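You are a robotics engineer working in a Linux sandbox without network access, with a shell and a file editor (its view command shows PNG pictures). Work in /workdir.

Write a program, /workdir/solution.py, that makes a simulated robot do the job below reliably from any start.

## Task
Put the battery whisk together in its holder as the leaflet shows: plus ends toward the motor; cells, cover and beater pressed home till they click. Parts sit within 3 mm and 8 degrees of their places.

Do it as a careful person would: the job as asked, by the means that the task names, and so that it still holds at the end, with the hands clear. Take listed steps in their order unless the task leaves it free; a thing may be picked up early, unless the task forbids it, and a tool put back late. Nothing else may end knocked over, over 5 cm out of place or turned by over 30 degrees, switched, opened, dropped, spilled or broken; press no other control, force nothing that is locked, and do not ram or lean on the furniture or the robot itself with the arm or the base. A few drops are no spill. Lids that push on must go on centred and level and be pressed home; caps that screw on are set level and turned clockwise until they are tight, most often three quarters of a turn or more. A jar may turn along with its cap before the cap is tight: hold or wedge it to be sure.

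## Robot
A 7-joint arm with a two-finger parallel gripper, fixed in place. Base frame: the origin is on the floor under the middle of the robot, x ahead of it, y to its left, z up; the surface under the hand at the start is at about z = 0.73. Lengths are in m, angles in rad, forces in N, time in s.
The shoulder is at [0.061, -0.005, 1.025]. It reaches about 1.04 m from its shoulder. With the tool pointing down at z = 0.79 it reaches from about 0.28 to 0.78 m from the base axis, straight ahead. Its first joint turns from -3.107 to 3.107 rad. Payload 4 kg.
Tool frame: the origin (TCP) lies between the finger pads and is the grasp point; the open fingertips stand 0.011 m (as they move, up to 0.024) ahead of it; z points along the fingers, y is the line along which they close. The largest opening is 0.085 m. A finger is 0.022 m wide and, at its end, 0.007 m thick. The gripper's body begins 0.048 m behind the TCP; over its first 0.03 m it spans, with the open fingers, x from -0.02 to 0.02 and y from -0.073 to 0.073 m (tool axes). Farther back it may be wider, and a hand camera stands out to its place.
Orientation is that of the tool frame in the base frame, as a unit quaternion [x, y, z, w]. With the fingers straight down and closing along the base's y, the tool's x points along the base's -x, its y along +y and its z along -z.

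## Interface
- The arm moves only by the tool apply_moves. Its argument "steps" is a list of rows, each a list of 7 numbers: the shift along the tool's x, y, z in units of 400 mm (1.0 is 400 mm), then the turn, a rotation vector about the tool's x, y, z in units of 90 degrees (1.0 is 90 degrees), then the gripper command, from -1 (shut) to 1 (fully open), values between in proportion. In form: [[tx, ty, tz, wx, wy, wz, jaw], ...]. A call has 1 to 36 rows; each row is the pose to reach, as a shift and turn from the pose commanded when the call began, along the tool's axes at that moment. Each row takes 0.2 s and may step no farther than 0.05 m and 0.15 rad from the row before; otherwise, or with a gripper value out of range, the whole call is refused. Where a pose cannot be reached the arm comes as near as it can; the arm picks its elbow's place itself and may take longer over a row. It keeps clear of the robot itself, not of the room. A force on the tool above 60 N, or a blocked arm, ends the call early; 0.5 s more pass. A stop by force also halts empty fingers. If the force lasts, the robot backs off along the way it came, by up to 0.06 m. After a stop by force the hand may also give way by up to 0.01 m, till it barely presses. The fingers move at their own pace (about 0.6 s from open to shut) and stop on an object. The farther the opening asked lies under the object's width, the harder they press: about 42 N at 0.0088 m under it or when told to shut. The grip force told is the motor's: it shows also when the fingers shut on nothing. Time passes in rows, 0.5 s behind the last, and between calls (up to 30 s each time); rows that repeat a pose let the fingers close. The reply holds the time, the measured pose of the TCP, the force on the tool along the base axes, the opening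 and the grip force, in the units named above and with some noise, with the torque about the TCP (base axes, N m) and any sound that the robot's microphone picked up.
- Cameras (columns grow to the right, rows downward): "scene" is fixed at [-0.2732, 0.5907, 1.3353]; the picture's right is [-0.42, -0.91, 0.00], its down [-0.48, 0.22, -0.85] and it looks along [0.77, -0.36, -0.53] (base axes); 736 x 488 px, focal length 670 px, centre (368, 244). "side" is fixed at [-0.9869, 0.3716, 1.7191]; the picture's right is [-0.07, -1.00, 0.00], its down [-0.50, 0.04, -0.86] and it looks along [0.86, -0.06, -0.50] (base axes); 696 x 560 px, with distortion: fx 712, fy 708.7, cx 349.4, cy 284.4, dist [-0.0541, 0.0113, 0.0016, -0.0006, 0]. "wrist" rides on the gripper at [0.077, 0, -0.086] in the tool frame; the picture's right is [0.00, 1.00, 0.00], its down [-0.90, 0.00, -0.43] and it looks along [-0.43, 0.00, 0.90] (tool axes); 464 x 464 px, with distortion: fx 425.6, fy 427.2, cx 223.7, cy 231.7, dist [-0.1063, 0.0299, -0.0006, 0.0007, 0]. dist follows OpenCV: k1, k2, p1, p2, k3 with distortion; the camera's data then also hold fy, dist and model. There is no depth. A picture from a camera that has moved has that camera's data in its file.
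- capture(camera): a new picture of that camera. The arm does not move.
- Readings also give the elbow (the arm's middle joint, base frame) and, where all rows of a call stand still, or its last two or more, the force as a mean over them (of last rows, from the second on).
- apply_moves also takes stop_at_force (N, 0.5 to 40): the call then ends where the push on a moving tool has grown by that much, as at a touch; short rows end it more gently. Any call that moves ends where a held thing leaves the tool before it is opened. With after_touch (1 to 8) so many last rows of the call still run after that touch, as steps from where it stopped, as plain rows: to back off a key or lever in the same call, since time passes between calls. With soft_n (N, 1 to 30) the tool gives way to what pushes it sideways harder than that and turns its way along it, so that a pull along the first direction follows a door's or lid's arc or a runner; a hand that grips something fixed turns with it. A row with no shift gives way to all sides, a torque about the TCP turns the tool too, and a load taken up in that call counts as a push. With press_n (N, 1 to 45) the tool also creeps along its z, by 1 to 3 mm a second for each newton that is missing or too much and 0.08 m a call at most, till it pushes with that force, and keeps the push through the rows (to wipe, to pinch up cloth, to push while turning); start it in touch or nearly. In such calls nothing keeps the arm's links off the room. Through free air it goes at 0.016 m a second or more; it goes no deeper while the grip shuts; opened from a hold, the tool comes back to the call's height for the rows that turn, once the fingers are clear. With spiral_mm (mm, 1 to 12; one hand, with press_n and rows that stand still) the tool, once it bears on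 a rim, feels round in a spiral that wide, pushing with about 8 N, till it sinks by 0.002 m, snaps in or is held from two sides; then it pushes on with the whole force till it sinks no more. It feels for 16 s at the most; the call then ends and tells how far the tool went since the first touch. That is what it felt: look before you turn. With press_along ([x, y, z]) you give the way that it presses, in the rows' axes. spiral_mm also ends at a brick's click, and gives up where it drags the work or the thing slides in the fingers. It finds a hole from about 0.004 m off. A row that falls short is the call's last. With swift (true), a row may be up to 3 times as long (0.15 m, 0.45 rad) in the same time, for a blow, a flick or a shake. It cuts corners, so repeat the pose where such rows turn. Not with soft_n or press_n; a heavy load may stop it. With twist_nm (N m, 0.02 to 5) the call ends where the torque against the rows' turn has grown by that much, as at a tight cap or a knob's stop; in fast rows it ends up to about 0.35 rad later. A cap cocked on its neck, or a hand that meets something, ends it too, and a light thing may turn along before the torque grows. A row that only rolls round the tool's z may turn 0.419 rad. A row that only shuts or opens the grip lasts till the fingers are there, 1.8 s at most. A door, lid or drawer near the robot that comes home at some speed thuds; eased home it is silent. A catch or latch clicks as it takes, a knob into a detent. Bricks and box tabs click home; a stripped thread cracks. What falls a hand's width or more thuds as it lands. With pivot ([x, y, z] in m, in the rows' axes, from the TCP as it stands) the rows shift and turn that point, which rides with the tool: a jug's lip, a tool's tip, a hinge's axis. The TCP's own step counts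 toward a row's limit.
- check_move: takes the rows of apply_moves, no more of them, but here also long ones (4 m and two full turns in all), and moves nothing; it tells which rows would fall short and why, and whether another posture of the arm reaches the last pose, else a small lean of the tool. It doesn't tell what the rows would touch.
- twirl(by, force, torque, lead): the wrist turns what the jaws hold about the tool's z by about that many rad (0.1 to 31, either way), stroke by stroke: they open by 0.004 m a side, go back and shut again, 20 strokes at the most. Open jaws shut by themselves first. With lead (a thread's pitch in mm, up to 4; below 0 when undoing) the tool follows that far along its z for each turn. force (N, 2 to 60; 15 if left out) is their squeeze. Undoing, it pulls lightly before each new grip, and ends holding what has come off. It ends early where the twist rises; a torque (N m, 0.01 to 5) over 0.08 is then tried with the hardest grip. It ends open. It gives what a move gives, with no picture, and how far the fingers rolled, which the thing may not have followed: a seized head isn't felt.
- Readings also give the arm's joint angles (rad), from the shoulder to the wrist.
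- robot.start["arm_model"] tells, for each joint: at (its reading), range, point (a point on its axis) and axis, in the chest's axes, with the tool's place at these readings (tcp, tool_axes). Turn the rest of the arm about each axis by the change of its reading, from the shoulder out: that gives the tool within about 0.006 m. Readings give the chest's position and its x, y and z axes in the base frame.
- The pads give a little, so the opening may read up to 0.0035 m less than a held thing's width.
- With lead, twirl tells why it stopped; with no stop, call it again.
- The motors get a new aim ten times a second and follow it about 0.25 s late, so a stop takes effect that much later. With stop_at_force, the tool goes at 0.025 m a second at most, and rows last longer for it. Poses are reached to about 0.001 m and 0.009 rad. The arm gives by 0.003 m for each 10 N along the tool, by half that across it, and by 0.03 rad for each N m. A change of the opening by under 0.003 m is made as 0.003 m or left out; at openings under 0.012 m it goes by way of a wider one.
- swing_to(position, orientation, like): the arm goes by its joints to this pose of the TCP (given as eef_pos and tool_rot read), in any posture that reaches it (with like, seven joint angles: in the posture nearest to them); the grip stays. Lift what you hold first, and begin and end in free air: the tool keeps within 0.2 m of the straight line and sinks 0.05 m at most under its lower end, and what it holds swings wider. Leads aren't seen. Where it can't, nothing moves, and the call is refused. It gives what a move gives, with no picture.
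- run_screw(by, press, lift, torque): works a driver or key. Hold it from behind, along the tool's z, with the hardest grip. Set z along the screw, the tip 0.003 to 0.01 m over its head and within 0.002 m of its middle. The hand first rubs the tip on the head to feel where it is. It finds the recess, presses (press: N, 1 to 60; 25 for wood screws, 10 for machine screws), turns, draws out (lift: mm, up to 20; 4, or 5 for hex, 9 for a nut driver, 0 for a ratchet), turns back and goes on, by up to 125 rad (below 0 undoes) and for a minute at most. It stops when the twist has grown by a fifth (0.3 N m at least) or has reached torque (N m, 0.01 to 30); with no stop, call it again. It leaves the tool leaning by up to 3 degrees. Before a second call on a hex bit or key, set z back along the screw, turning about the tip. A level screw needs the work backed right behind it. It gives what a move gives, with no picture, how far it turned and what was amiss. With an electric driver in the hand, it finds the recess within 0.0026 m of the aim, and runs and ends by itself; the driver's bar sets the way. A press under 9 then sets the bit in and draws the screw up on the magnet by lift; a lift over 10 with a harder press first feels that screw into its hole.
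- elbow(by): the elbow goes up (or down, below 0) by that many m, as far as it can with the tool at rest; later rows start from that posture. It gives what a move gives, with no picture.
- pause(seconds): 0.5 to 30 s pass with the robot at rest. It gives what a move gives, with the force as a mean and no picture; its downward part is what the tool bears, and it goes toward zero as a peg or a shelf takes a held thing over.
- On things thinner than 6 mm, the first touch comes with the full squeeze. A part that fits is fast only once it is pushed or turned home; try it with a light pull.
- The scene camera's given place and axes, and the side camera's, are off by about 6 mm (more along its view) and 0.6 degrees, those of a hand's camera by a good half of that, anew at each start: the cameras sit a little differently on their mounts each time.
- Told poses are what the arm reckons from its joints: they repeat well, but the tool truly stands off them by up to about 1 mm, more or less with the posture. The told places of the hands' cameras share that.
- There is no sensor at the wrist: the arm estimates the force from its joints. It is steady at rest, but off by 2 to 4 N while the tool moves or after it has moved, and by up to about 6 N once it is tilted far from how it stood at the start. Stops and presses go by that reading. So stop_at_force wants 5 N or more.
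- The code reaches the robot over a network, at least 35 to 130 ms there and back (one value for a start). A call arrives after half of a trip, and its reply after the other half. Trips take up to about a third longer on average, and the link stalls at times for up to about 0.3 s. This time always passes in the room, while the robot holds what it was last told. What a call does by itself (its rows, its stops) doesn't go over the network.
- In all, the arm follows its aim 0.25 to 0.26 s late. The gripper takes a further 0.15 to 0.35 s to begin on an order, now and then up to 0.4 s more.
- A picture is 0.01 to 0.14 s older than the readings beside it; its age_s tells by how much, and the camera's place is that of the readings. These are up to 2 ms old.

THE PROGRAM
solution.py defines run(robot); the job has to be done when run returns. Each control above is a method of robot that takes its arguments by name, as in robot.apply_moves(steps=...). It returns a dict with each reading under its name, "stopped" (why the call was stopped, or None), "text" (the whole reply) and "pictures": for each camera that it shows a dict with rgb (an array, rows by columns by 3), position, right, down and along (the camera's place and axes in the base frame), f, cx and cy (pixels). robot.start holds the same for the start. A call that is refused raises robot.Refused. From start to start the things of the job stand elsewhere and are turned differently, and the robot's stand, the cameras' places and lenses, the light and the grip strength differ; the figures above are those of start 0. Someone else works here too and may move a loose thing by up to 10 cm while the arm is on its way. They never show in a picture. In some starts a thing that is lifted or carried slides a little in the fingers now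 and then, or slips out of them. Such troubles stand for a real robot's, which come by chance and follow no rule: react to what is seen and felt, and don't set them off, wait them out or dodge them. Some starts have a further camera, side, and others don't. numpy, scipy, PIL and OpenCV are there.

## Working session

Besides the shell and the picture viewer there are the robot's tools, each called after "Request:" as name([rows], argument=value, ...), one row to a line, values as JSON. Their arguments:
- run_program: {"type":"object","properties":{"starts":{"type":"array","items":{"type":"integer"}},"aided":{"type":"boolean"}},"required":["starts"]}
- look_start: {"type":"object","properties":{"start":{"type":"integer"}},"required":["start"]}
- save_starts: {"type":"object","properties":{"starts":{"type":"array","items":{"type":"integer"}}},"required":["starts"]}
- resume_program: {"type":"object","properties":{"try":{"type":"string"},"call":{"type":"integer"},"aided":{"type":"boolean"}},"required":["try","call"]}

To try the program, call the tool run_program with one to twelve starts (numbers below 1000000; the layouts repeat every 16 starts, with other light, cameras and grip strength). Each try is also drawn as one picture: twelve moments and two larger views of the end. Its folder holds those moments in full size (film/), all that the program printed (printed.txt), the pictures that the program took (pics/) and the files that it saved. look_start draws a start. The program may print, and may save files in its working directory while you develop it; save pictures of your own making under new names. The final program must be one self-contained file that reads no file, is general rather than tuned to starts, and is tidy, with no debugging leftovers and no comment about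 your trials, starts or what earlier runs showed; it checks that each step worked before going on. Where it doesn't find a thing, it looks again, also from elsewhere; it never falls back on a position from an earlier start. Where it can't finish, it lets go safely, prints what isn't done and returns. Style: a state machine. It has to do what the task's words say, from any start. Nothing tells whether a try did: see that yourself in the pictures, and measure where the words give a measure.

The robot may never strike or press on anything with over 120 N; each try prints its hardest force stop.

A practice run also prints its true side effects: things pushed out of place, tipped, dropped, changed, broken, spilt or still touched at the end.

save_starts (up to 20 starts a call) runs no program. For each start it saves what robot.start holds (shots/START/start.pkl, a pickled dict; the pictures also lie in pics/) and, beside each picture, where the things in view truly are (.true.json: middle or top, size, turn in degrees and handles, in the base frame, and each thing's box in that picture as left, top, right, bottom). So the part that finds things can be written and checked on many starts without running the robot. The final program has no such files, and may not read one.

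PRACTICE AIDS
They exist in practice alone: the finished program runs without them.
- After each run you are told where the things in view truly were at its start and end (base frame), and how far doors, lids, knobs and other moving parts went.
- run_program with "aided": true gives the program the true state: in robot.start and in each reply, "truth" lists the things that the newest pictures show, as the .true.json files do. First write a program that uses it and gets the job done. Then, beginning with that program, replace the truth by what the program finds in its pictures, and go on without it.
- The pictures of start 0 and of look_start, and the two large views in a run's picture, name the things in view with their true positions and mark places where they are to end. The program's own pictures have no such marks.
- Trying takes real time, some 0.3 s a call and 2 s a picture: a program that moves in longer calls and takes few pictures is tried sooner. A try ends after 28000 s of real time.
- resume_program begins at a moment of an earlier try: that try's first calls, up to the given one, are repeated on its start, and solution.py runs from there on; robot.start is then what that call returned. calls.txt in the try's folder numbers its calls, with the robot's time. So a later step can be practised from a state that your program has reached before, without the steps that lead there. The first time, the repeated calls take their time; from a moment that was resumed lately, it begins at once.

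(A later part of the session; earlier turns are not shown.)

View /workdir/view/leaf.png

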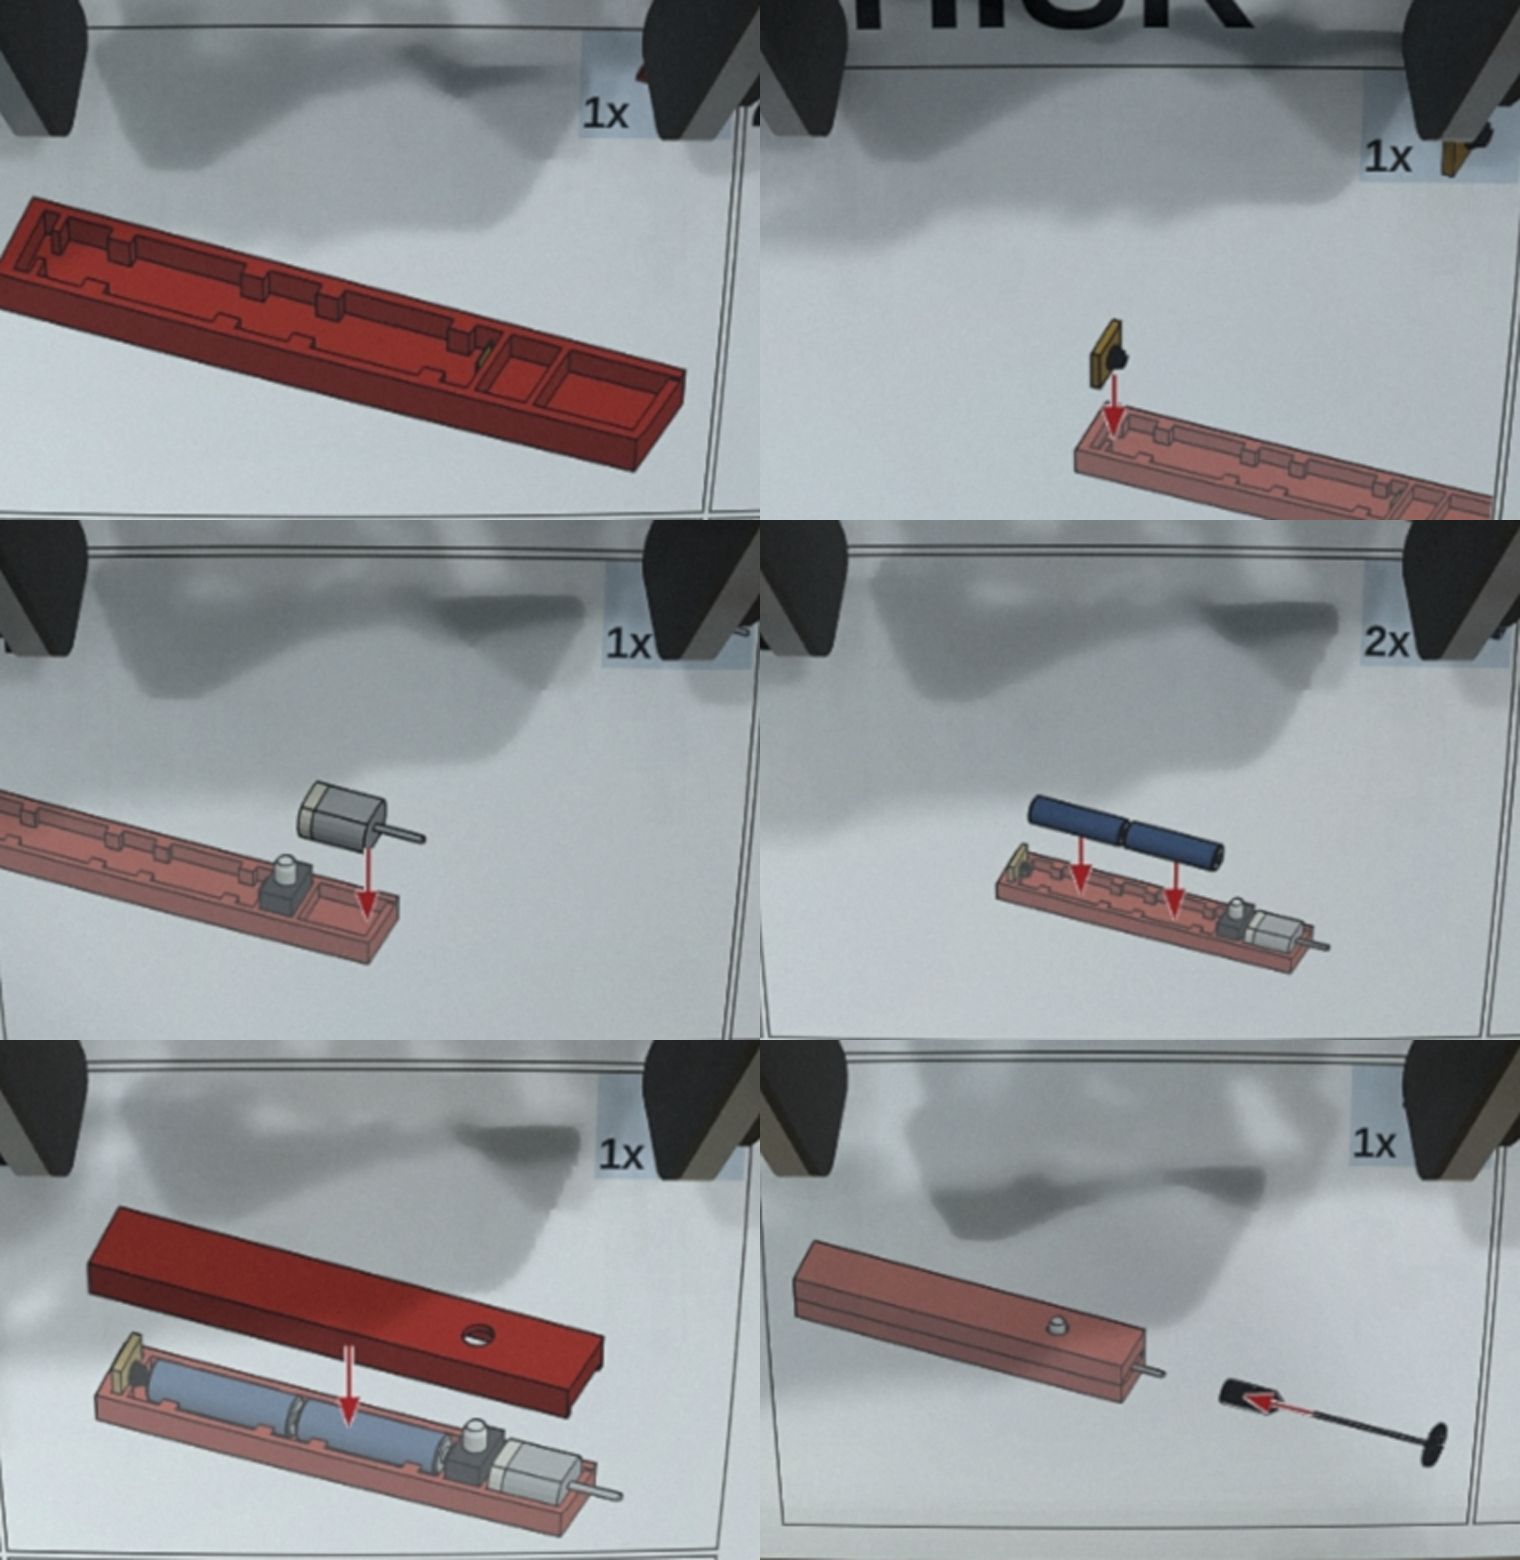

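View /workdir/view/shell.png

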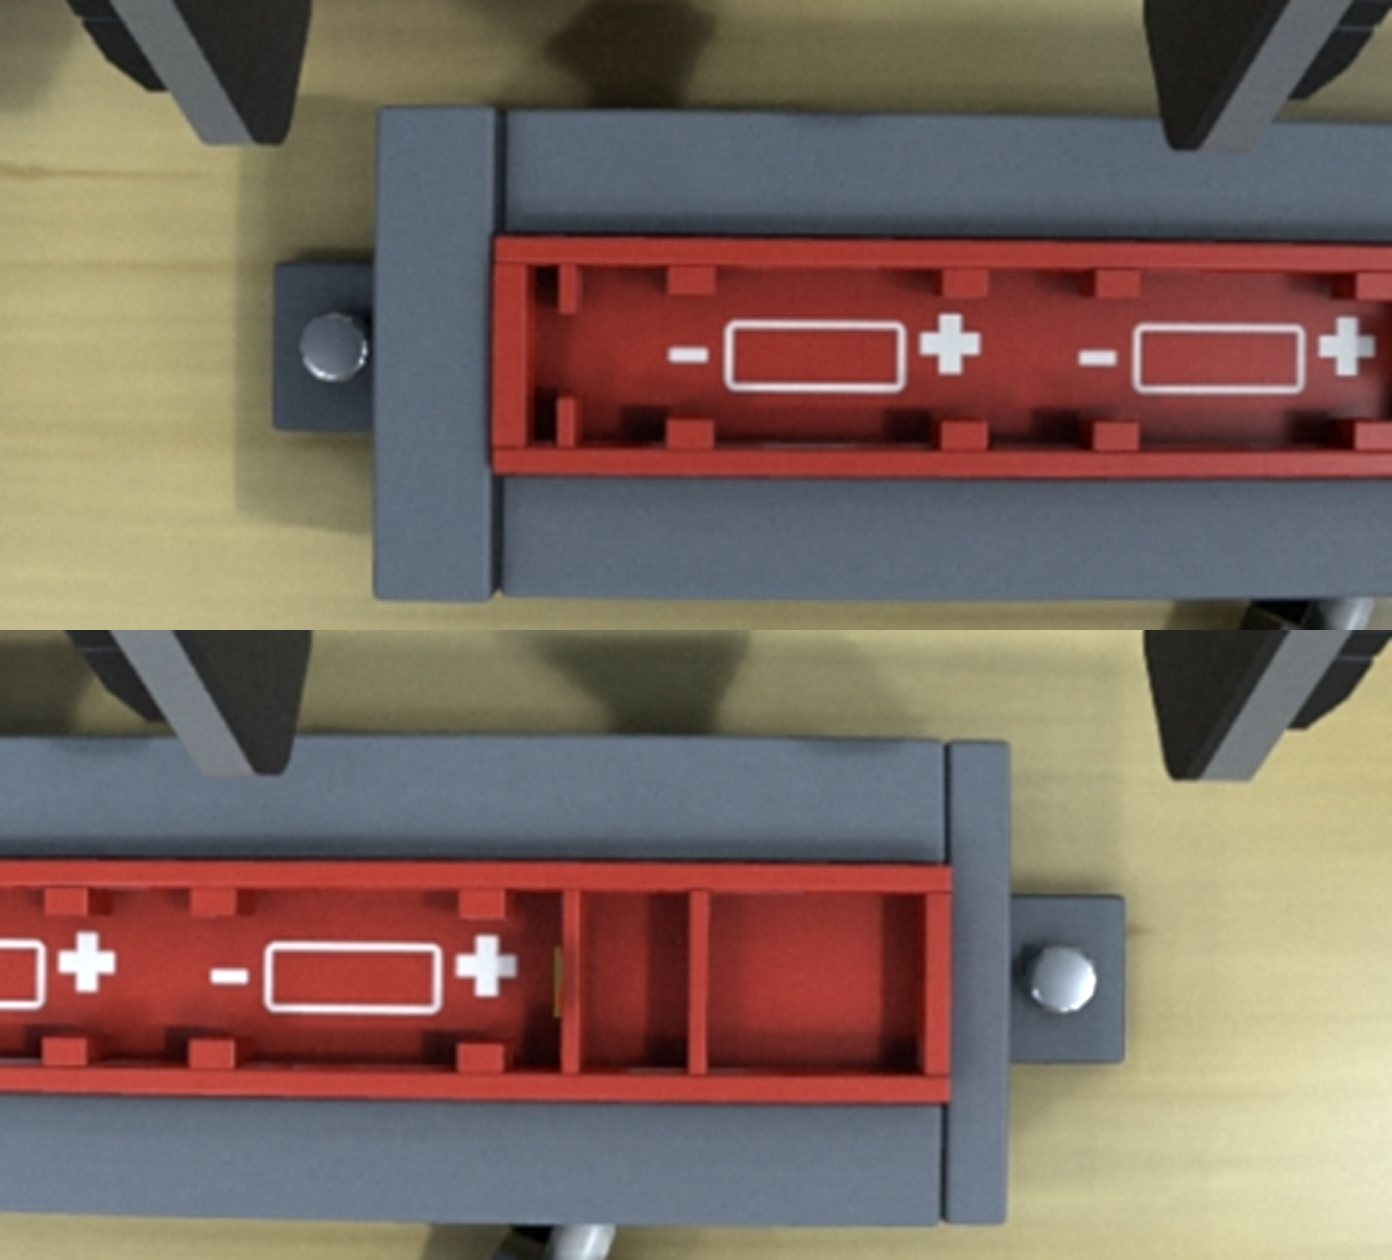

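View /workdir/runs/004_start0/film.png

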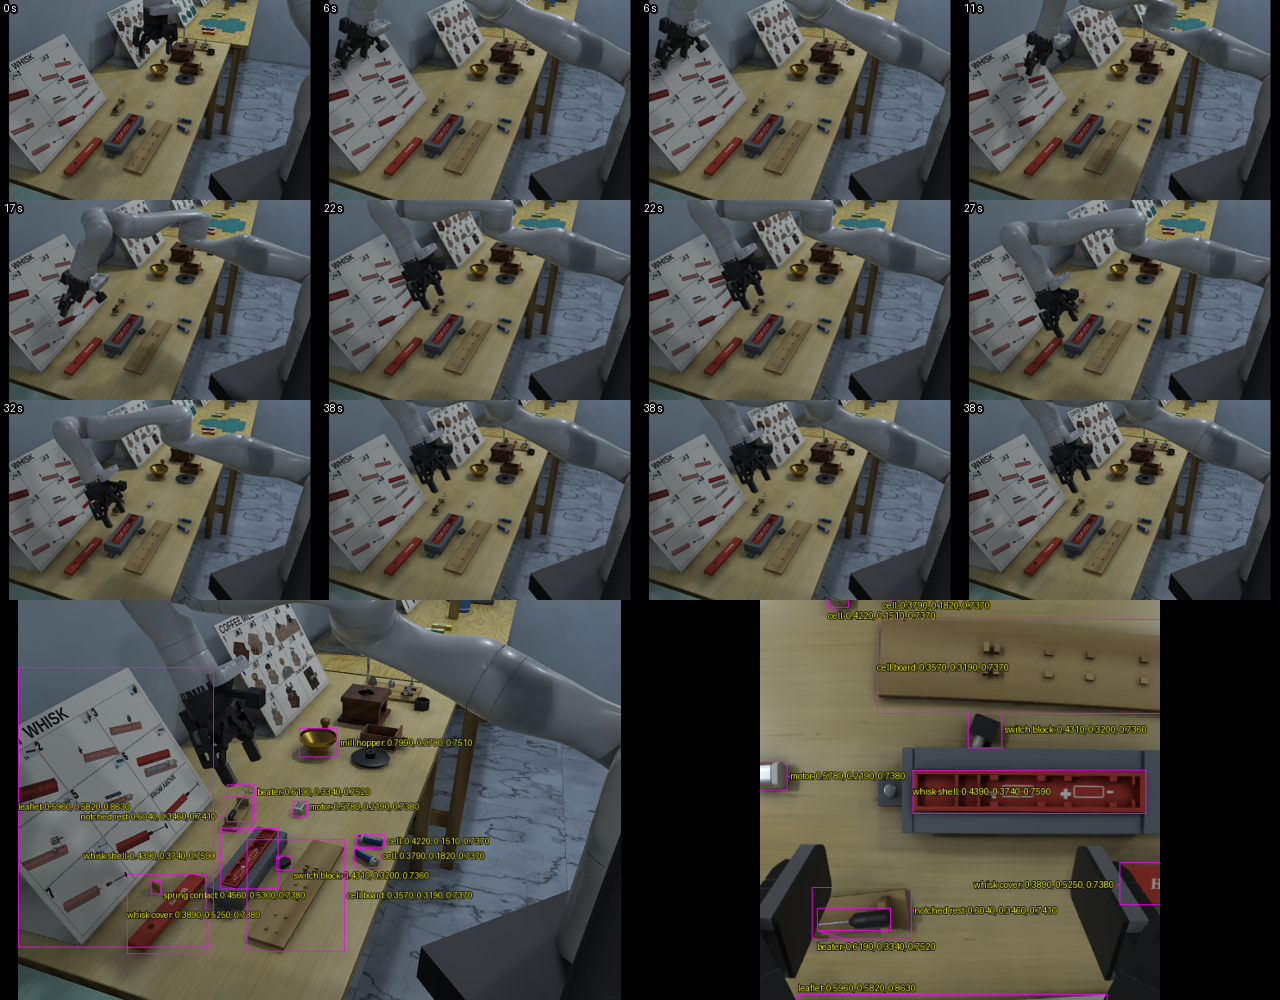

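```bash
cd /workdir; cat > dev/kin.py <<'E'
import numpy as np, math, pickle
from scipy.spatial.transform import Rotation as Rot
def rodr(a, t):
    K = np.array([[0, -a[2], a[1]], [a[2], 0, -a[0]], [-a[1], a[0], 0]])
    return np.eye(3) + math.sin(t) * K + (1 - math.cos(t)) * K @ K
class Kin:
    def __init__(s, start):
        m = start['arm_model']; C = np.array(start['chest axes'], float).T; c = np.array(start['chest position'])
        s.at = np.array(m['at']); s.lim = np.array(m['range'])
        s.pt = np.array(m['point']) @ C.T + c
        s.ax = np.array(m['axis']) @ C.T; s.ax /= np.linalg.norm(s.ax, axis=1)[:, None]
        s.p0 = C @ np.array(m['tcp']) + c; s.R0 = C @ np.array(m['tool_axes']).T
    def fk(s, q):
        R = np.eye(3); t = np.zeros(3); P = []; A = []
        for i in range(7):
            P.append(R @ s.pt[i] + t); A.append(R @ s.ax[i])
            Q = rodr(s.ax[i], q[i] - s.at[i])
            t = t + R @ (s.pt[i] - Q @ s.pt[i]); R = R @ Q
        return R @ s.p0 + t, R @ s.R0, np.array(P), np.array(A)
E
python3 - <<'E'
import sys; sys.path.insert(0,'/workdir/dev')
from kin import *
d=pickle.load(open('/workdir/shots/0/start.pkl','rb'))
k=Kin(d)
np.set_printoptions(precision=4,suppress=True)
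for q in ([0.279, 1.412, -1.778, 0.848, 1.721, 1.426, 2.824],[0.407, 0.548, -0.73, 1.241, 0.356, 1.478, 2.875],[0]*7,[0,0.5,0,1.5,0,1.1416,0]):
    p,R,P,A=k.fk(q); print(p,Rot.from_matrix(R).as_quat()); print(np.hstack([P,A]))
for i in range(16):
    d=pickle.load(open(f'/workdir/shots/{i}/start.pkl','rb')); k=Kin(d)
    p,R,P,A=k.fk([0]*7); print(i,d['joint angles'],p,P[1], d['pictures']['scene']['position'], [d['pictures']['wrist'][x] for x in ('f','fy','cx','cy','dist')])
E
```

```text
[0.6752 0.4696 0.9025] [-0.3878  0.8972  0.0838  0.194 ]
[[ 0.06    0.0001  0.8965  0.      0.      1.    ]
 [ 0.0615 -0.0051  1.0249 -0.2753  0.9614  0.    ]
 [ 0.263   0.046   1.0581 -0.9493 -0.2719 -0.1581]
 [ 0.4621  0.1017  1.0975 -0.0921 -0.2404  0.9663]
 [ 0.5453  0.2833  1.1572 -0.4023 -0.8787 -0.2569]
 [ 0.5877  0.3764  1.1844 -0.8868  0.4438 -0.129 ]
 [ 0.635   0.427   1.0319 -0.2832 -0.3008  0.9107]]
[0.3993 0.3606 1.0503] [-0.4016  0.9158  0.0006  0.0006]
[[ 0.06    0.0001  0.8965  0.      0.      1.    ]
 [ 0.0621 -0.0049  1.0249 -0.3958  0.9183  0.    ]
 [ 0.1653  0.0327  1.2045 -0.4784 -0.2062 -0.8536]
 [ 0.2608  0.079   1.3862 -0.8177  0.459   0.3474]
 [ 0.351   0.2662  1.3695 -0.4578 -0.8844  0.091 ]
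 [ 0.3993  0.36    1.3598 -0.888   0.4598  0.0003]
 [ 0.3992  0.3604  1.1924 -0.0006 -0.0016  1.    ]]
[0.0601 0.0015 2.0695] [ 0.0001 -0.0001  1.      0.0001]
[[ 0.06    0.0001  0.8965  0.      0.      1.    ]
 [ 0.06   -0.0053  1.0249  0.0001  1.      0.    ]
 [ 0.06   -0.0116  1.2353 -0.     -0.     -1.    ]
 [ 0.06   -0.0053  1.4457  0.0001  1.     -0.    ]
 [ 0.06    0.0011  1.6541 -0.0001  0.     -1.    ]
 [ 0.0601  0.0013  1.76    0.0001  1.      0.    ]
 [ 0.0601  0.0015  1.9274 -0.0001  0.0001 -1.    ]]
[0.5476 0.0015 0.9538] [ 1.     -0.     -0.0001  0.0001]
[[ 0.06    0.0001  0.8965  0.      0.      1.    ]
 [ 0.06   -0.0053  1.0249  0.0001  1.      0.    ]
 [ 0.1609 -0.0117  1.2095 -0.4794  0.     -0.8776]
 [ 0.2617 -0.0053  1.3941  0.0001  1.     -0.    ]
 [ 0.4512  0.001   1.3074 -0.9093  0.0001  0.4162]
 [ 0.5475  0.0012  1.2633  0.0001  1.     -0.0001]
 [ 0.5476  0.0014  1.0959  0.0001  0.0002  1.    ]]
0 [0.204, 0.527, -0.497, 1.405, 0.253, 1.272, 2.421] [0.0601 0.0015 2.0695] [ 0.06   -0.0053  1.0249] [-0.2732  0.5907  1.3353] [425.6, 427.2, 223.7, 231.7, array([-0.1063,  0.0299, -0.0006,  0.0007,  0.    ])]
1 [1.325, 0.311, -0.047, 1.456, 0.012, 1.375, 1.77] [0.0599 0.0011 2.0695] [ 0.06   -0.0055  1.0248] [ 0.8864 -0.2629  1.35  ] [425.6, 427.2, 223.7, 231.7, array([-0.1063,  0.0299, -0.0006,  0.0007,  0.    ])]
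2 [1.147, 0.26, -0.012, 1.401, 0.003, 1.478, 1.984] [0.0598 0.0014 2.0694] [ 0.0599 -0.0054  1.0248] [ 0.4223 -0.4236  1.3581] [425.6, 427.2, 223.7, 231.7, array([-0.1063,  0.0299, -0.0006,  0.0007,  0.    ])]
3 [0.024, 0.363, -0.668, 1.529, 0.227, 1.33, 2.424] [0.0599 0.0015 2.0695] [ 0.0599 -0.0053  1.0248] [-0.1997  0.4532  1.384 ] [425.6, 427.2, 223.7, 231.7, array([-0.1063,  0.0299, -0.0006,  0.0007,  0.    ])]
4 [1.246, 0.522, -1.311, 1.552, 0.506, 1.459, 0.559] [0.0601 0.0012 2.0693] [ 0.0601 -0.0055  1.0247] [0.6669 0.1477 1.3801] [425.6, 427.2, 223.7, 231.7, array([-0.1063,  0.0299, -0.0006,  0.0007,  0.    ])]
5 [0.323, 0.497, -0.374, 1.37, 0.182, 1.307, 2.438] [0.0598 0.0013 2.0694] [ 0.06   -0.0055  1.0248] [-0.1335  0.592   1.4978] [425.6, 427.2, 223.7, 231.7, array([-0.1063,  0.0299, -0.0006,  0.0007,  0.    ])]
6 [0.901, 0.335, -0.075, 1.443, 0.024, 1.363, 2.164] [0.0601 0.0012 2.0694] [ 0.0601 -0.0054  1.0249] [ 0.734  -0.3331  1.3744] [425.6, 427.2, 223.7, 231.7, array([-0.1063,  0.0299, -0.0006,  0.0007,  0.    ])]
7 [0.408, 0.461, -0.291, 1.457, 0.136, 1.243, 2.426] [0.0602 0.0013 2.0695] [ 0.0601 -0.0055  1.0248] [ 0.6082 -0.282   1.4662] [425.6, 427.2, 223.7, 231.7, array([-0.1063,  0.0299, -0.0006,  0.0007,  0.    ])]
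8 [1.051, 0.262, 0.133, 1.393, -0.033, 1.489, 2.222] [0.0602 0.0015 2.0695] [ 0.0601 -0.0052  1.0249] [ 0.8313 -0.1974  1.4516] [425.6, 427.2, 223.7, 231.7, array([-0.1063,  0.0299, -0.0006,  0.0007,  0.    ])]
9 [0.239, 0.492, -0.454, 1.321, 0.213, 1.375, 2.454] [0.0601 0.0013 2.0694] [ 0.06   -0.0054  1.0248] [-0.2057  0.4001  1.4746] [425.6, 427.2, 223.7, 231.7, array([-0.1063,  0.0299, -0.0006,  0.0007,  0.    ])]
10 [1.21, 0.298, -0.021, 1.363, 0.003, 1.478, 1.915] [0.0599 0.0014 2.0691] [ 0.06   -0.0054  1.0245] [ 0.469  -0.2613  1.4781] [425.6, 427.2, 223.7, 231.7, array([-0.1063,  0.0299, -0.0006,  0.0007,  0.    ])]
11 [1.513, 0.353, -0.019, 1.422, 0.007, 1.367, 1.609] [0.0601 0.0015 2.0694] [ 0.06   -0.0053  1.0248] [0.0771 0.9691 1.5975] [425.6, 427.2, 223.7, 231.7, array([-0.1063,  0.0299, -0.0006,  0.0007,  0.    ])]
12 [-0.522, 0.621, -0.916, 1.415, 0.492, 1.344, 2.728] [0.0602 0.0013 2.0694] [ 0.0602 -0.0054  1.0247] [-0.0367  0.5387  1.5239] [425.6, 427.2, 223.7, 231.7, array([-0.1063,  0.0299, -0.0006,  0.0007,  0.    ])]
13 [1.414, 0.122, -0.007, 1.587, 0.002, 1.433, 1.723] [0.0601 0.0012 2.0693] [ 0.06   -0.0055  1.0247] [ 0.5672 -0.3765  1.3176] [425.6, 427.2, 223.7, 231.7, array([-0.1063,  0.0299, -0.0006,  0.0007,  0.    ])]
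14 [0.239, 0.487, 0.703, 1.381, -0.312, 1.386, -2.679] [0.06   0.0014 2.0694] [ 0.06   -0.0053  1.0248] [ 0.2996 -0.8668  1.3371] [425.6, 427.2, 223.7, 231.7, array([-0.1063,  0.0299, -0.0006,  0.0007,  0.    ])]
15 [0.545, 0.496, -0.182, 1.4, 0.091, 1.255, 2.41] [0.0599 0.0013 2.0694] [ 0.0598 -0.0054  1.0248] [ 0.754  -0.1825  1.5824] [425.6, 427.2, 223.7, 231.7, array([-0.1063,  0.0299, -0.0006,  0.0007,  0.    ])]
```

```bash
cd /workdir; cat > dev/base.py <<'E'
import numpy as np, math, pickle
from scipy.spatial.transform import Rotation as Rot
import cv2
np.set_printoptions(precision=4, suppress=True, linewidth=160)
CAM_P = np.array([0.077, 0, -0.086])
CAM_A = np.array([-0.4294, 0, 0.9031])
UP = np.array([0, 0, 1.0])

def rotv(v): return cv2.Rodrigues(np.asarray(v, float))[0]
def logm(R): return Rot.from_matrix(R).as_rotvec()
def wrap(a): return (a + math.pi) % (2 * math.pi) - math.pi
def hd(a): return np.array([math.cos(a), math.sin(a), 0.0])
def down(yaw, lean=(0, 0, 0)):
    x = hd(yaw); z = -UP
    return rotv(lean) @ np.column_stack([x, np.cross(z, x), z])
def split(R):
    z = R[:, 2]; ax = np.cross(-UP, z); s = np.linalg.norm(ax)
    lean = ax / s * math.atan2(s, -z[2]) if s > 1e-9 else np.zeros(3)
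    x = rotv(-lean) @ R[:, 0]
    return math.atan2(x[1], x[0]), lean

class Arm:
    def __init__(s, robot):
        s.r = robot; s.last = robot.start
        s.sync(robot.start); s.jaw = 1.0
    def sync(s, o):
        s.p = np.array(o['eef_pos']); s.R = Rot.from_quat(o['tool_rot']).as_matrix()
    def row(s, p, R, jaw):
        return [float(v) for v in list(s.R.T @ (p - s.p) / 0.4) + list(logm(s.R.T @ R) / (math.pi / 2)) + [jaw]]
    def send(s, poses, **kw):
        for i in range(0, len(poses), 36):
            part = poses[i:i + 36]
            o = s.last = s.r.apply_moves(steps=[s.row(a, b, s.jaw) for a, b in part], **kw)
            if 'out of reach' in o['text']: print('OOR', [l for l in o['text'].split('\n') if 'out of reach' in l])
            if o['stopped']: print('STOP', o['stopped'])
            if o['stopped'] or 'press_n' in kw or 'out of reach' in o['text']:
                s.sync(o); return o
            s.p, s.R = part[-1]
        return o
    def wrist(s, p, R):
        w = p - R[:, 2] * 0.31
        return math.atan2(w[1], w[0] - 0.06)
    def go(s, p=None, R=None, gap=None, step=0.04, hold=1, **kw):
        p = s.p if p is None else np.array(p, float); R = s.R if R is None else R
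        if gap is not None: s.jaw = gap / 0.085 * 2 - 1
        y0, l0 = split(s.R); y1, l1 = split(R)
        a0, a1 = s.wrist(s.p, s.R), s.wrist(p, R)
        j7 = s.last['joint angles'][6]
        w0 = j7 + wrap(y0 - a0 - j7); w1 = wrap(y1 - a1)
        dy = wrap(y1 - y0)
        if abs(w0 + dy - wrap(a1 - a0)) > math.pi + 0.15: dy = w1 - w0 + wrap(a1 - a0)
        n = max(1, math.ceil(np.linalg.norm(p - s.p) / step), math.ceil((abs(dy) + np.linalg.norm(l1 - l0)) / 0.14))
        poses = [(s.p + (p - s.p) * k / n, down(y0 + dy * k / n, l0 + (l1 - l0) * k / n)) for k in range(1, n + 1)]
        return s.send(poses + [poses[-1]] * hold, **kw)
    def view(s, target, yaw, dist, lean=(0, 0, 0), px=0.0):
        R = down(yaw, lean)
        al = R @ rotv([0, -px, 0]) @ CAM_A
        return np.array(target) - al * dist - R @ CAM_P, R
    def snap(s, name, cam='wrist'):
        o = s.r.capture(camera=cam)
        pic = o['pictures'][cam]
        pickle.dump({'pic': pic, 'truth': o.get('truth'), 'p': s.last['eef_pos'], 'q': s.last['tool_rot'], 'gap': s.last['finger_gap'], 'j': s.last['joint angles']}, open(f'{name}.pkl', 'wb'))
        return o
E
cat > dev/e3.py <<'E'
def run(robot):
    a = Arm(robot)
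    T = robot.start['truth']
    g = lambda n: [t for t in T if t['name'] == n]
    sh = g('whisk shell')[0]; c = np.array(sh['centre']); yaw = math.radians(sh['yaw']); u = hd(yaw); v = hd(yaw + math.pi / 2)
    # fingers over a bare part of the table
    o = a.go([0.56, 0.12, 0.86], down(0.8)); print(o['text'])
    for gp in (0.085, 0.06, 0.04, 0.028, 0.02, 0.014, 0.0):
        o = a.go(gap=gp, hold=5); print(gp, o['finger_gap'], o['finger_force']); a.snap(f'fing_{int(gp*1000)}')
    a.go(gap=0.085, hold=3)
    k = 0
    for dy in (0, 90, 180, 230, -50):
        for off, d in ((0, 0.25), (-0.05, 0.165), (0.05, 0.165)):
            p, R = a.view(c + u * off, yaw + math.radians(dy), d)
            o = a.go(p, R); print(dy, np.array(o['eef_pos']) - p, logm(Rot.from_quat(o['tool_rot']).as_matrix() @ R.T), o['joint angles'])
            a.snap(f'holder_{k}'); k += 1
    for name in ('spring contact', 'switch block', 'motor', 'cell', 'whisk cover', 'beater'):
        t = np.array(g(name)[0]['centre']); k = 0
        for dy in (-40, 20, 90, 160, 220):
            a.go([a.p[0], a.p[1], max(a.p[2], 0.83)])
            p, R = a.view(t, yaw + math.radians(dy), 0.16 if name not in ('whisk cover','beater') else 0.2, px=-0.2)
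            o = a.go(p, R); print(name, dy, p, o['joint angles'])
            a.snap(f'{name.split()[-1]}_{k}'); k += 1
    a.go([a.p[0], a.p[1], 0.95])
    cam = robot.start['pictures']['scene']
    t = cam['position'] + cam['along'] * 0.55 + cam['down'] * 0.1
    print(t)
    ay = math.atan2(cam['along'][1], cam['along'][0])
    for k, dy in enumerate((0, 90, 180)):
        for gp in (0.085, 0.02):
            o = a.go(t, down(ay + math.radians(dy)), gap=gp, hold=4); a.snap(f'hand_{k}_{int(gp*1000)}', 'scene')
E
cat dev/base.py dev/e3.py > solution.py
```

```text
(no output)
```

Request:
run_program(starts=[7], aided=true)

```text
start 7: the program ran to its end; ended at 218 s after 150 calls; force stops 0; side effects: none; picture: runs/005_start7/film.png
truly, at the start (base frame, m): spring contact middle [0.564, 0.168, 0.738], turned 170.0 degrees; switch block middle [0.573, 0.352, 0.742], turned 68.0 degrees; motor middle [0.542, 0.258, 0.738], turned 172.0 degrees; cell middle [0.489, 0.311, 0.737], turned -21.0 degrees; cell middle [0.479, 0.159, 0.737], turned 119.0 degrees; whisk cover middle [0.46, 0.552, 0.738], turned -50.0 degrees; beater middle [0.627, 0.403, 0.752], turned -141.0 degrees; cell board middle [0.361, 0.361, 0.737], turned -45.0 degrees; whisk shell middle [0.439, 0.445, 0.759], turned -45.0 degrees; notched rest middle [0.612, 0.415, 0.741], turned -38.0 degrees; leaflet middle [0.63, 0.6, 0.863], turned -45.0 degrees; hopper cover middle [0.707, 0.057, 0.741], turned 135.0 degrees; mill hopper middle [0.799, 0.148, 0.751], turned 135.0 degrees
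truly, at the end (base frame, m): spring contact middle [0.564, 0.168, 0.738], turned 170.0 degrees; switch block middle [0.573, 0.352, 0.742], turned 68.0 degrees; motor middle [0.542, 0.258, 0.738], turned 172.0 degrees; cell middle [0.489, 0.311, 0.737], turned -21.0 degrees; cell middle [0.479, 0.159, 0.737], turned 119.0 degrees; whisk cover middle [0.46, 0.552, 0.738], turned -50.0 degrees; beater middle [0.627, 0.403, 0.752], turned -141.0 degrees; hopper cover middle [0.707, 0.057, 0.741], turned 135.0 degrees; grounds drawer middle [0.771, -0.021, 0.75], turned -45.0 degrees; mill hopper middle [0.799, 0.148, 0.751], turned 135.0 degrees
4]
spring contact 160 [0.5802 0.1332 0.8073] [0.201, 0.794, -0.082, 1.485, 0.079, 0.869, 1.698]
spring contact 220 [0.6022 0.1647 0.8073] [0.11, 0.88, -0.346, 1.354, 0.325, 0.965, 2.529]
switch block -40 [0.5697 0.3902 0.8113] [0.939, 1.075, 0.73, 1.018, -0.665, 1.257, -1.784]
switch block 20 [0.5382 0.3682 0.8113] [0.899, 0.951, 0.518, 1.208, -0.473, 1.101, -0.785]
switch block 90 [0.5459 0.3249 0.8113] [0.705, 0.881, 0.23, 1.285, -0.209, 1.005, 0.344]
switch block 160 [0.5892 0.3172 0.8113] [0.497, 0.949, -0.089, 1.122, 0.084, 1.077, 1.421]
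switch block 220 [0.6112 0.3487 0.8113] [0.447, 1.058, -0.305, 0.92, 0.286, 1.201, 2.349]
motor -40 [0.5387 0.2962 0.8073] [0.937, 0.929, 0.738, 1.405, -0.665, 1.063, -1.56]
motor 20 [0.5072 0.2742 0.8073] [0.833, 0.803, 0.485, 1.55, -0.442, 0.904, -0.628]
motor 90 [0.5149 0.2309 0.8073] [0.567, 0.742, 0.166, 1.6, -0.155, 0.813, 0.45]
motor 160 [0.5582 0.2232 0.8073] [0.321, 0.819, -0.173, 1.445, 0.162, 0.897, 1.466]
motor 220 [0.5802 0.2547 0.8073] [0.237, 0.918, -0.424, 1.297, 0.398, 1.011, 2.328]
cell -40 [0.4857 0.3492 0.8063] [1.079, 0.906, 0.728, 1.459, -0.656, 1.028, -1.684]
cell 20 [0.4542 0.3272 0.8063] [0.965, 0.775, 0.452, 1.602, -0.412, 0.862, -0.789]
cell 90 [0.4619 0.2839 0.8063] [0.691, 0.712, 0.124, 1.67, -0.113, 0.77, 0.271]
cell 160 [0.5052 0.2762 0.8063] [0.435, 0.778, -0.199, 1.541, 0.19, 0.841, 1.302]
cell 220 [0.5272 0.3077 0.8063] [0.337, 0.887, -0.454, 1.389, 0.429, 0.965, 2.162]
whisk cover -40 [0.4575 0.5806 0.8461] [1.08, 1.19, 0.518, 0.499, -0.476, 1.508, -2.32]
whisk cover 20 [0.434  0.5641 0.8461] [1.105, 1.082, 0.393, 0.735, -0.353, 1.372, -1.274]
whisk cover 90 [0.4397 0.5317 0.8461] [1.014, 0.997, 0.169, 0.895, -0.148, 1.258, -0.091]
whisk cover 160 [0.4721 0.526  0.8461] [0.874, 1.045, -0.093, 0.787, 0.082, 1.312, 1.068]
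whisk cover 220 [0.4886 0.5495 0.8461] [0.843, 1.161, -0.271, 0.557, 0.251, 1.44, 2.07]
beater -40 [0.6245 0.4316 0.8601] [0.702, 1.218, 0.311, 0.356, -0.288, 1.583, -2.075]
beater 20 [0.601  0.4151 0.8601] [0.712, 1.079, 0.206, 0.668, -0.182, 1.405, -1.019]
beater 90 [0.6067 0.3827 0.8601] [0.602, 1.031, -0.023, 0.773, 0.023, 1.34, 0.168]
beater 160 [0.6391 0.377  0.8601] [0.518, 1.131, -0.232, 0.574, 0.211, 1.45, 1.361]
beater 220 [0.6556 0.4005 0.8601] [0.564, 1.299, -0.332, 0.195, 0.323, 1.656, 2.429]
OOR ['out of reach, approached as far as the arm can: row 2 (row 2: joint 4 at its end (1 is at the shoulder); short by 0.03 m and 0.0 rad)']
[0.5029 0.0249 1.011 ]
```

```bash
cd /workdir/runs/005_start7; head -42 printed.txt; cat > /workdir/dev/vw.py <<'E'
import cv2, numpy as np, pickle
def load(f): return pickle.load(open(f,'rb'))
def grid(ims, n, out):
    h=max(i.shape[0] for i in ims); w=max(i.shape[1] for i in ims)
    ims=[cv2.copyMakeBorder(i,0,h-i.shape[0],0,w-i.shape[1],cv2.BORDER_CONSTANT) for i in ims]
    while len(ims)%n: ims.append(np.zeros_like(ims[0]))
    cv2.imwrite('/workdir/view/'+out+'.png',np.vstack([np.hstack(ims[k:k+n]) for k in range(0,len(ims),n)])[:,:,::-1])
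def gam(im,g=0.75): return (255*(im/255.)**g).astype(np.uint8)
def up(im,k): return cv2.resize(im,None,fx=k,fy=k,interpolation=cv2.INTER_CUBIC)
E
PYTHONPATH=/workdir/dev python3 -c "
from vw import *
grid([gam(load(f'fing_{g}.pkl')['pic']['rgb'][230:],0.6) for g in (85,60,40,28,14,0)],3,'fing')
grid([gam(load(f'hand_{k}_{g}.pkl')['pic']['rgb'][0:440,150:590],0.6) for g in (85,20) for k in range(3)],3,'hand')
grid([up(gam(load(f'{n}_{k}.pkl')['pic']['rgb'][90:200,170:280]),3) for n in ('contact','block','motor') for k in range(5)],5,'parts')
"
```

```text
t: 4.2
eef_pos: [0.5603, 0.1195, 0.86]
tool_rot: [0.92, 0.391, -0.002, -0.001]
ft_force: [-1.1, -0.5, 0.2]
moment: [0.01, -0.23, 0.0]
finger_gap: 0.0852
finger_force: 0.0
joint angles: [0.407, 0.677, 0.288, 1.538, -0.22, 0.963, 0.752]
elbow: [0.306, 0.0998, 1.3508]
joints allow a turn about the tool's z of: [4.538, -3.316]
chest position: [0.0001, -0.0002, 1.0248]
chest axes: [[1.0, 0.0, 0.0], [0.0, 1.0, 0.0], [0.0, 0.0, 1.0]]
0.085 0.0852 0.0
0.06 0.06 0.0
0.04 0.0404 0.0
0.028 0.0283 0.0
0.02 0.0204 0.0
0.014 0.0144 0.0
0.0 0.0 24.3
0 [-0.0005  0.0001 -0.0005] [-0.0034 -0.0029  0.0014] [1.154, 0.838, 0.709, 1.213, -0.527, 1.271, -1.246]
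0 [-0.0007 -0.0002 -0.0004] [-0.0034 -0.0029  0.004 ] [1.281, 0.941, 0.66, 1.262, -0.578, 1.126, -1.36]
0 [-0.0003 -0.0005  0.0005] [-0.0008 -0.0018  0.004 ] [1.121, 0.923, 0.665, 1.306, -0.581, 1.105, -1.175]
90 [-0.0003  0.0002  0.0006] [-0.0011 -0.0026  0.0023] [1.0, 0.852, 0.318, 1.044, -0.246, 1.278, 0.073]
90 [-0.0009 -0.0004  0.0001] [-0.0011 -0.0026  0.0023] [1.115, 0.867, 0.319, 1.29, -0.281, 1.026, 0.03]
90 [-0.0004 -0.0008 -0.0001] [ 0.0008 -0.0018  0.0023] [0.935, 0.85, 0.3, 1.326, -0.265, 1.004, 0.197]
180 [-0.     -0.0006  0.0005] [-0.0008 -0.0018  0.004 ] [0.874, 0.782, -0.084, 1.169, 0.065, 1.194, 1.403]
180 [-0.0002 -0.0001 -0.    ] [-0.0018  0.0008  0.004 ] [0.909, 0.873, -0.058, 1.25, 0.054, 1.023, 1.386]
180 [-0.     -0.0005  0.0001] [0.    0.    0.004] [0.728, 0.859, -0.077, 1.281, 0.07, 1.004, 1.545]
230 [-0.0006 -0.0001  0.0003] [ 0.0041 -0.0018  0.0028] [0.742, 0.744, -0.302, 1.279, 0.222, 1.147, 2.173]
230 [-0.0002 -0.0004 -0.0003] [-0.0001  0.002   0.0008] [0.801, 0.906, -0.284, 1.218, 0.257, 1.054, 2.121]
230 [-0.0007 -0.0006  0.0003] [0.0019 0.0021 0.0008] [0.618, 0.89, -0.304, 1.257, 0.272, 1.035, 2.276]
-50 [-0.0001 -0.0001 -0.0002] [ 0.0028 -0.0001  0.001 ] [1.297, 0.853, 0.939, 1.325, -0.688, 1.295, -2.004]
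-50 [-0.0004 -0.0003 -0.0006] [-0.0042  0.0016  0.001 ] [1.353, 1.012, 0.869, 1.241, -0.761, 1.22, -2.129]
-50 [-0.0004 -0.0002  0.0003] [0.0001 0.0028 0.001 ] [1.196, 0.995, 0.873, 1.283, -0.761, 1.203, -1.946]
spring contact -40 [0.5607 0.2062 0.8073] [0.826, 0.916, 0.805, 1.491, -0.716, 1.052, -1.332]
spring contact 20 [0.5292 0.1842 0.8073] [0.714, 0.784, 0.562, 1.634, -0.51, 0.876, -0.387]
spring contact 90 [0.5369 0.1409 0.8073] [0.436, 0.724, 0.239, 1.649, -0.218, 0.796, 0.684]
spring contact 160 [0.5802 0.1332 0.8073] [0.201, 0.794, -0.082, 1.485, 0.079, 0.869, 1.698]
spring contact 220 [0.6022 0.1647 0.8073] [0.11, 0.88, -0.346, 1.354, 0.325, 0.965, 2.529]
switch block -40 [0.5697 0.3902 0.8113] [0.939, 1.075, 0.73, 1.018, -0.665, 1.257, -1.784]
switch block 20 [0.5382 0.3682 0.8113] [0.899, 0.951, 0.518, 1.208, -0.473, 1.101, -0.785]
switch block 90 [0.5459 0.3249 0.8113] [0.705, 0.881, 0.23, 1.285, -0.209, 1.005, 0.344]Traceback (most recent call last):
  File "<string>", line 2, in <module>
    from vw import *
  File "/workdir/dev/vw.py", line 1, in <module>
    import cv2, numpy as np, pickle
ModuleNotFoundError: No module named 'cv2'
```

View /workdir/view/fing.png

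```text
The path /workdir/view/fing.png does not exist. Please provide a valid path.
```

View /workdir/view/hand.png

```text
The path /workdir/view/hand.png does not exist. Please provide a valid path.
```

View /workdir/view/parts.png

```text
The path /workdir/view/parts.png does not exist. Please provide a valid path.
```

```bash
cd /workdir/runs/005_start7; echo $PYTHONPATH; cat > /workdir/py <<'E'
#!/bin/bash
PYTHONPATH=$PYTHONPATH:/workdir/dev exec python3 "$@"
E
chmod +x /workdir/py; /workdir/py -c "
from vw import *
grid([gam(load(f'fing_{g}.pkl')['pic']['rgb'][230:],0.6) for g in (85,60,40,28,14,0)],3,'fing')
grid([gam(load(f'hand_{k}_{g}.pkl')['pic']['rgb'][0:440,150:590],0.6) for g in (85,20) for k in range(3)],3,'hand')
grid([up(gam(load(f'{n}_{k}.pkl')['pic']['rgb'][90:200,170:280]),3) for n in ('contact','block','motor') for k in range(5)],5,'parts')
"
```

```text
(no output)
```

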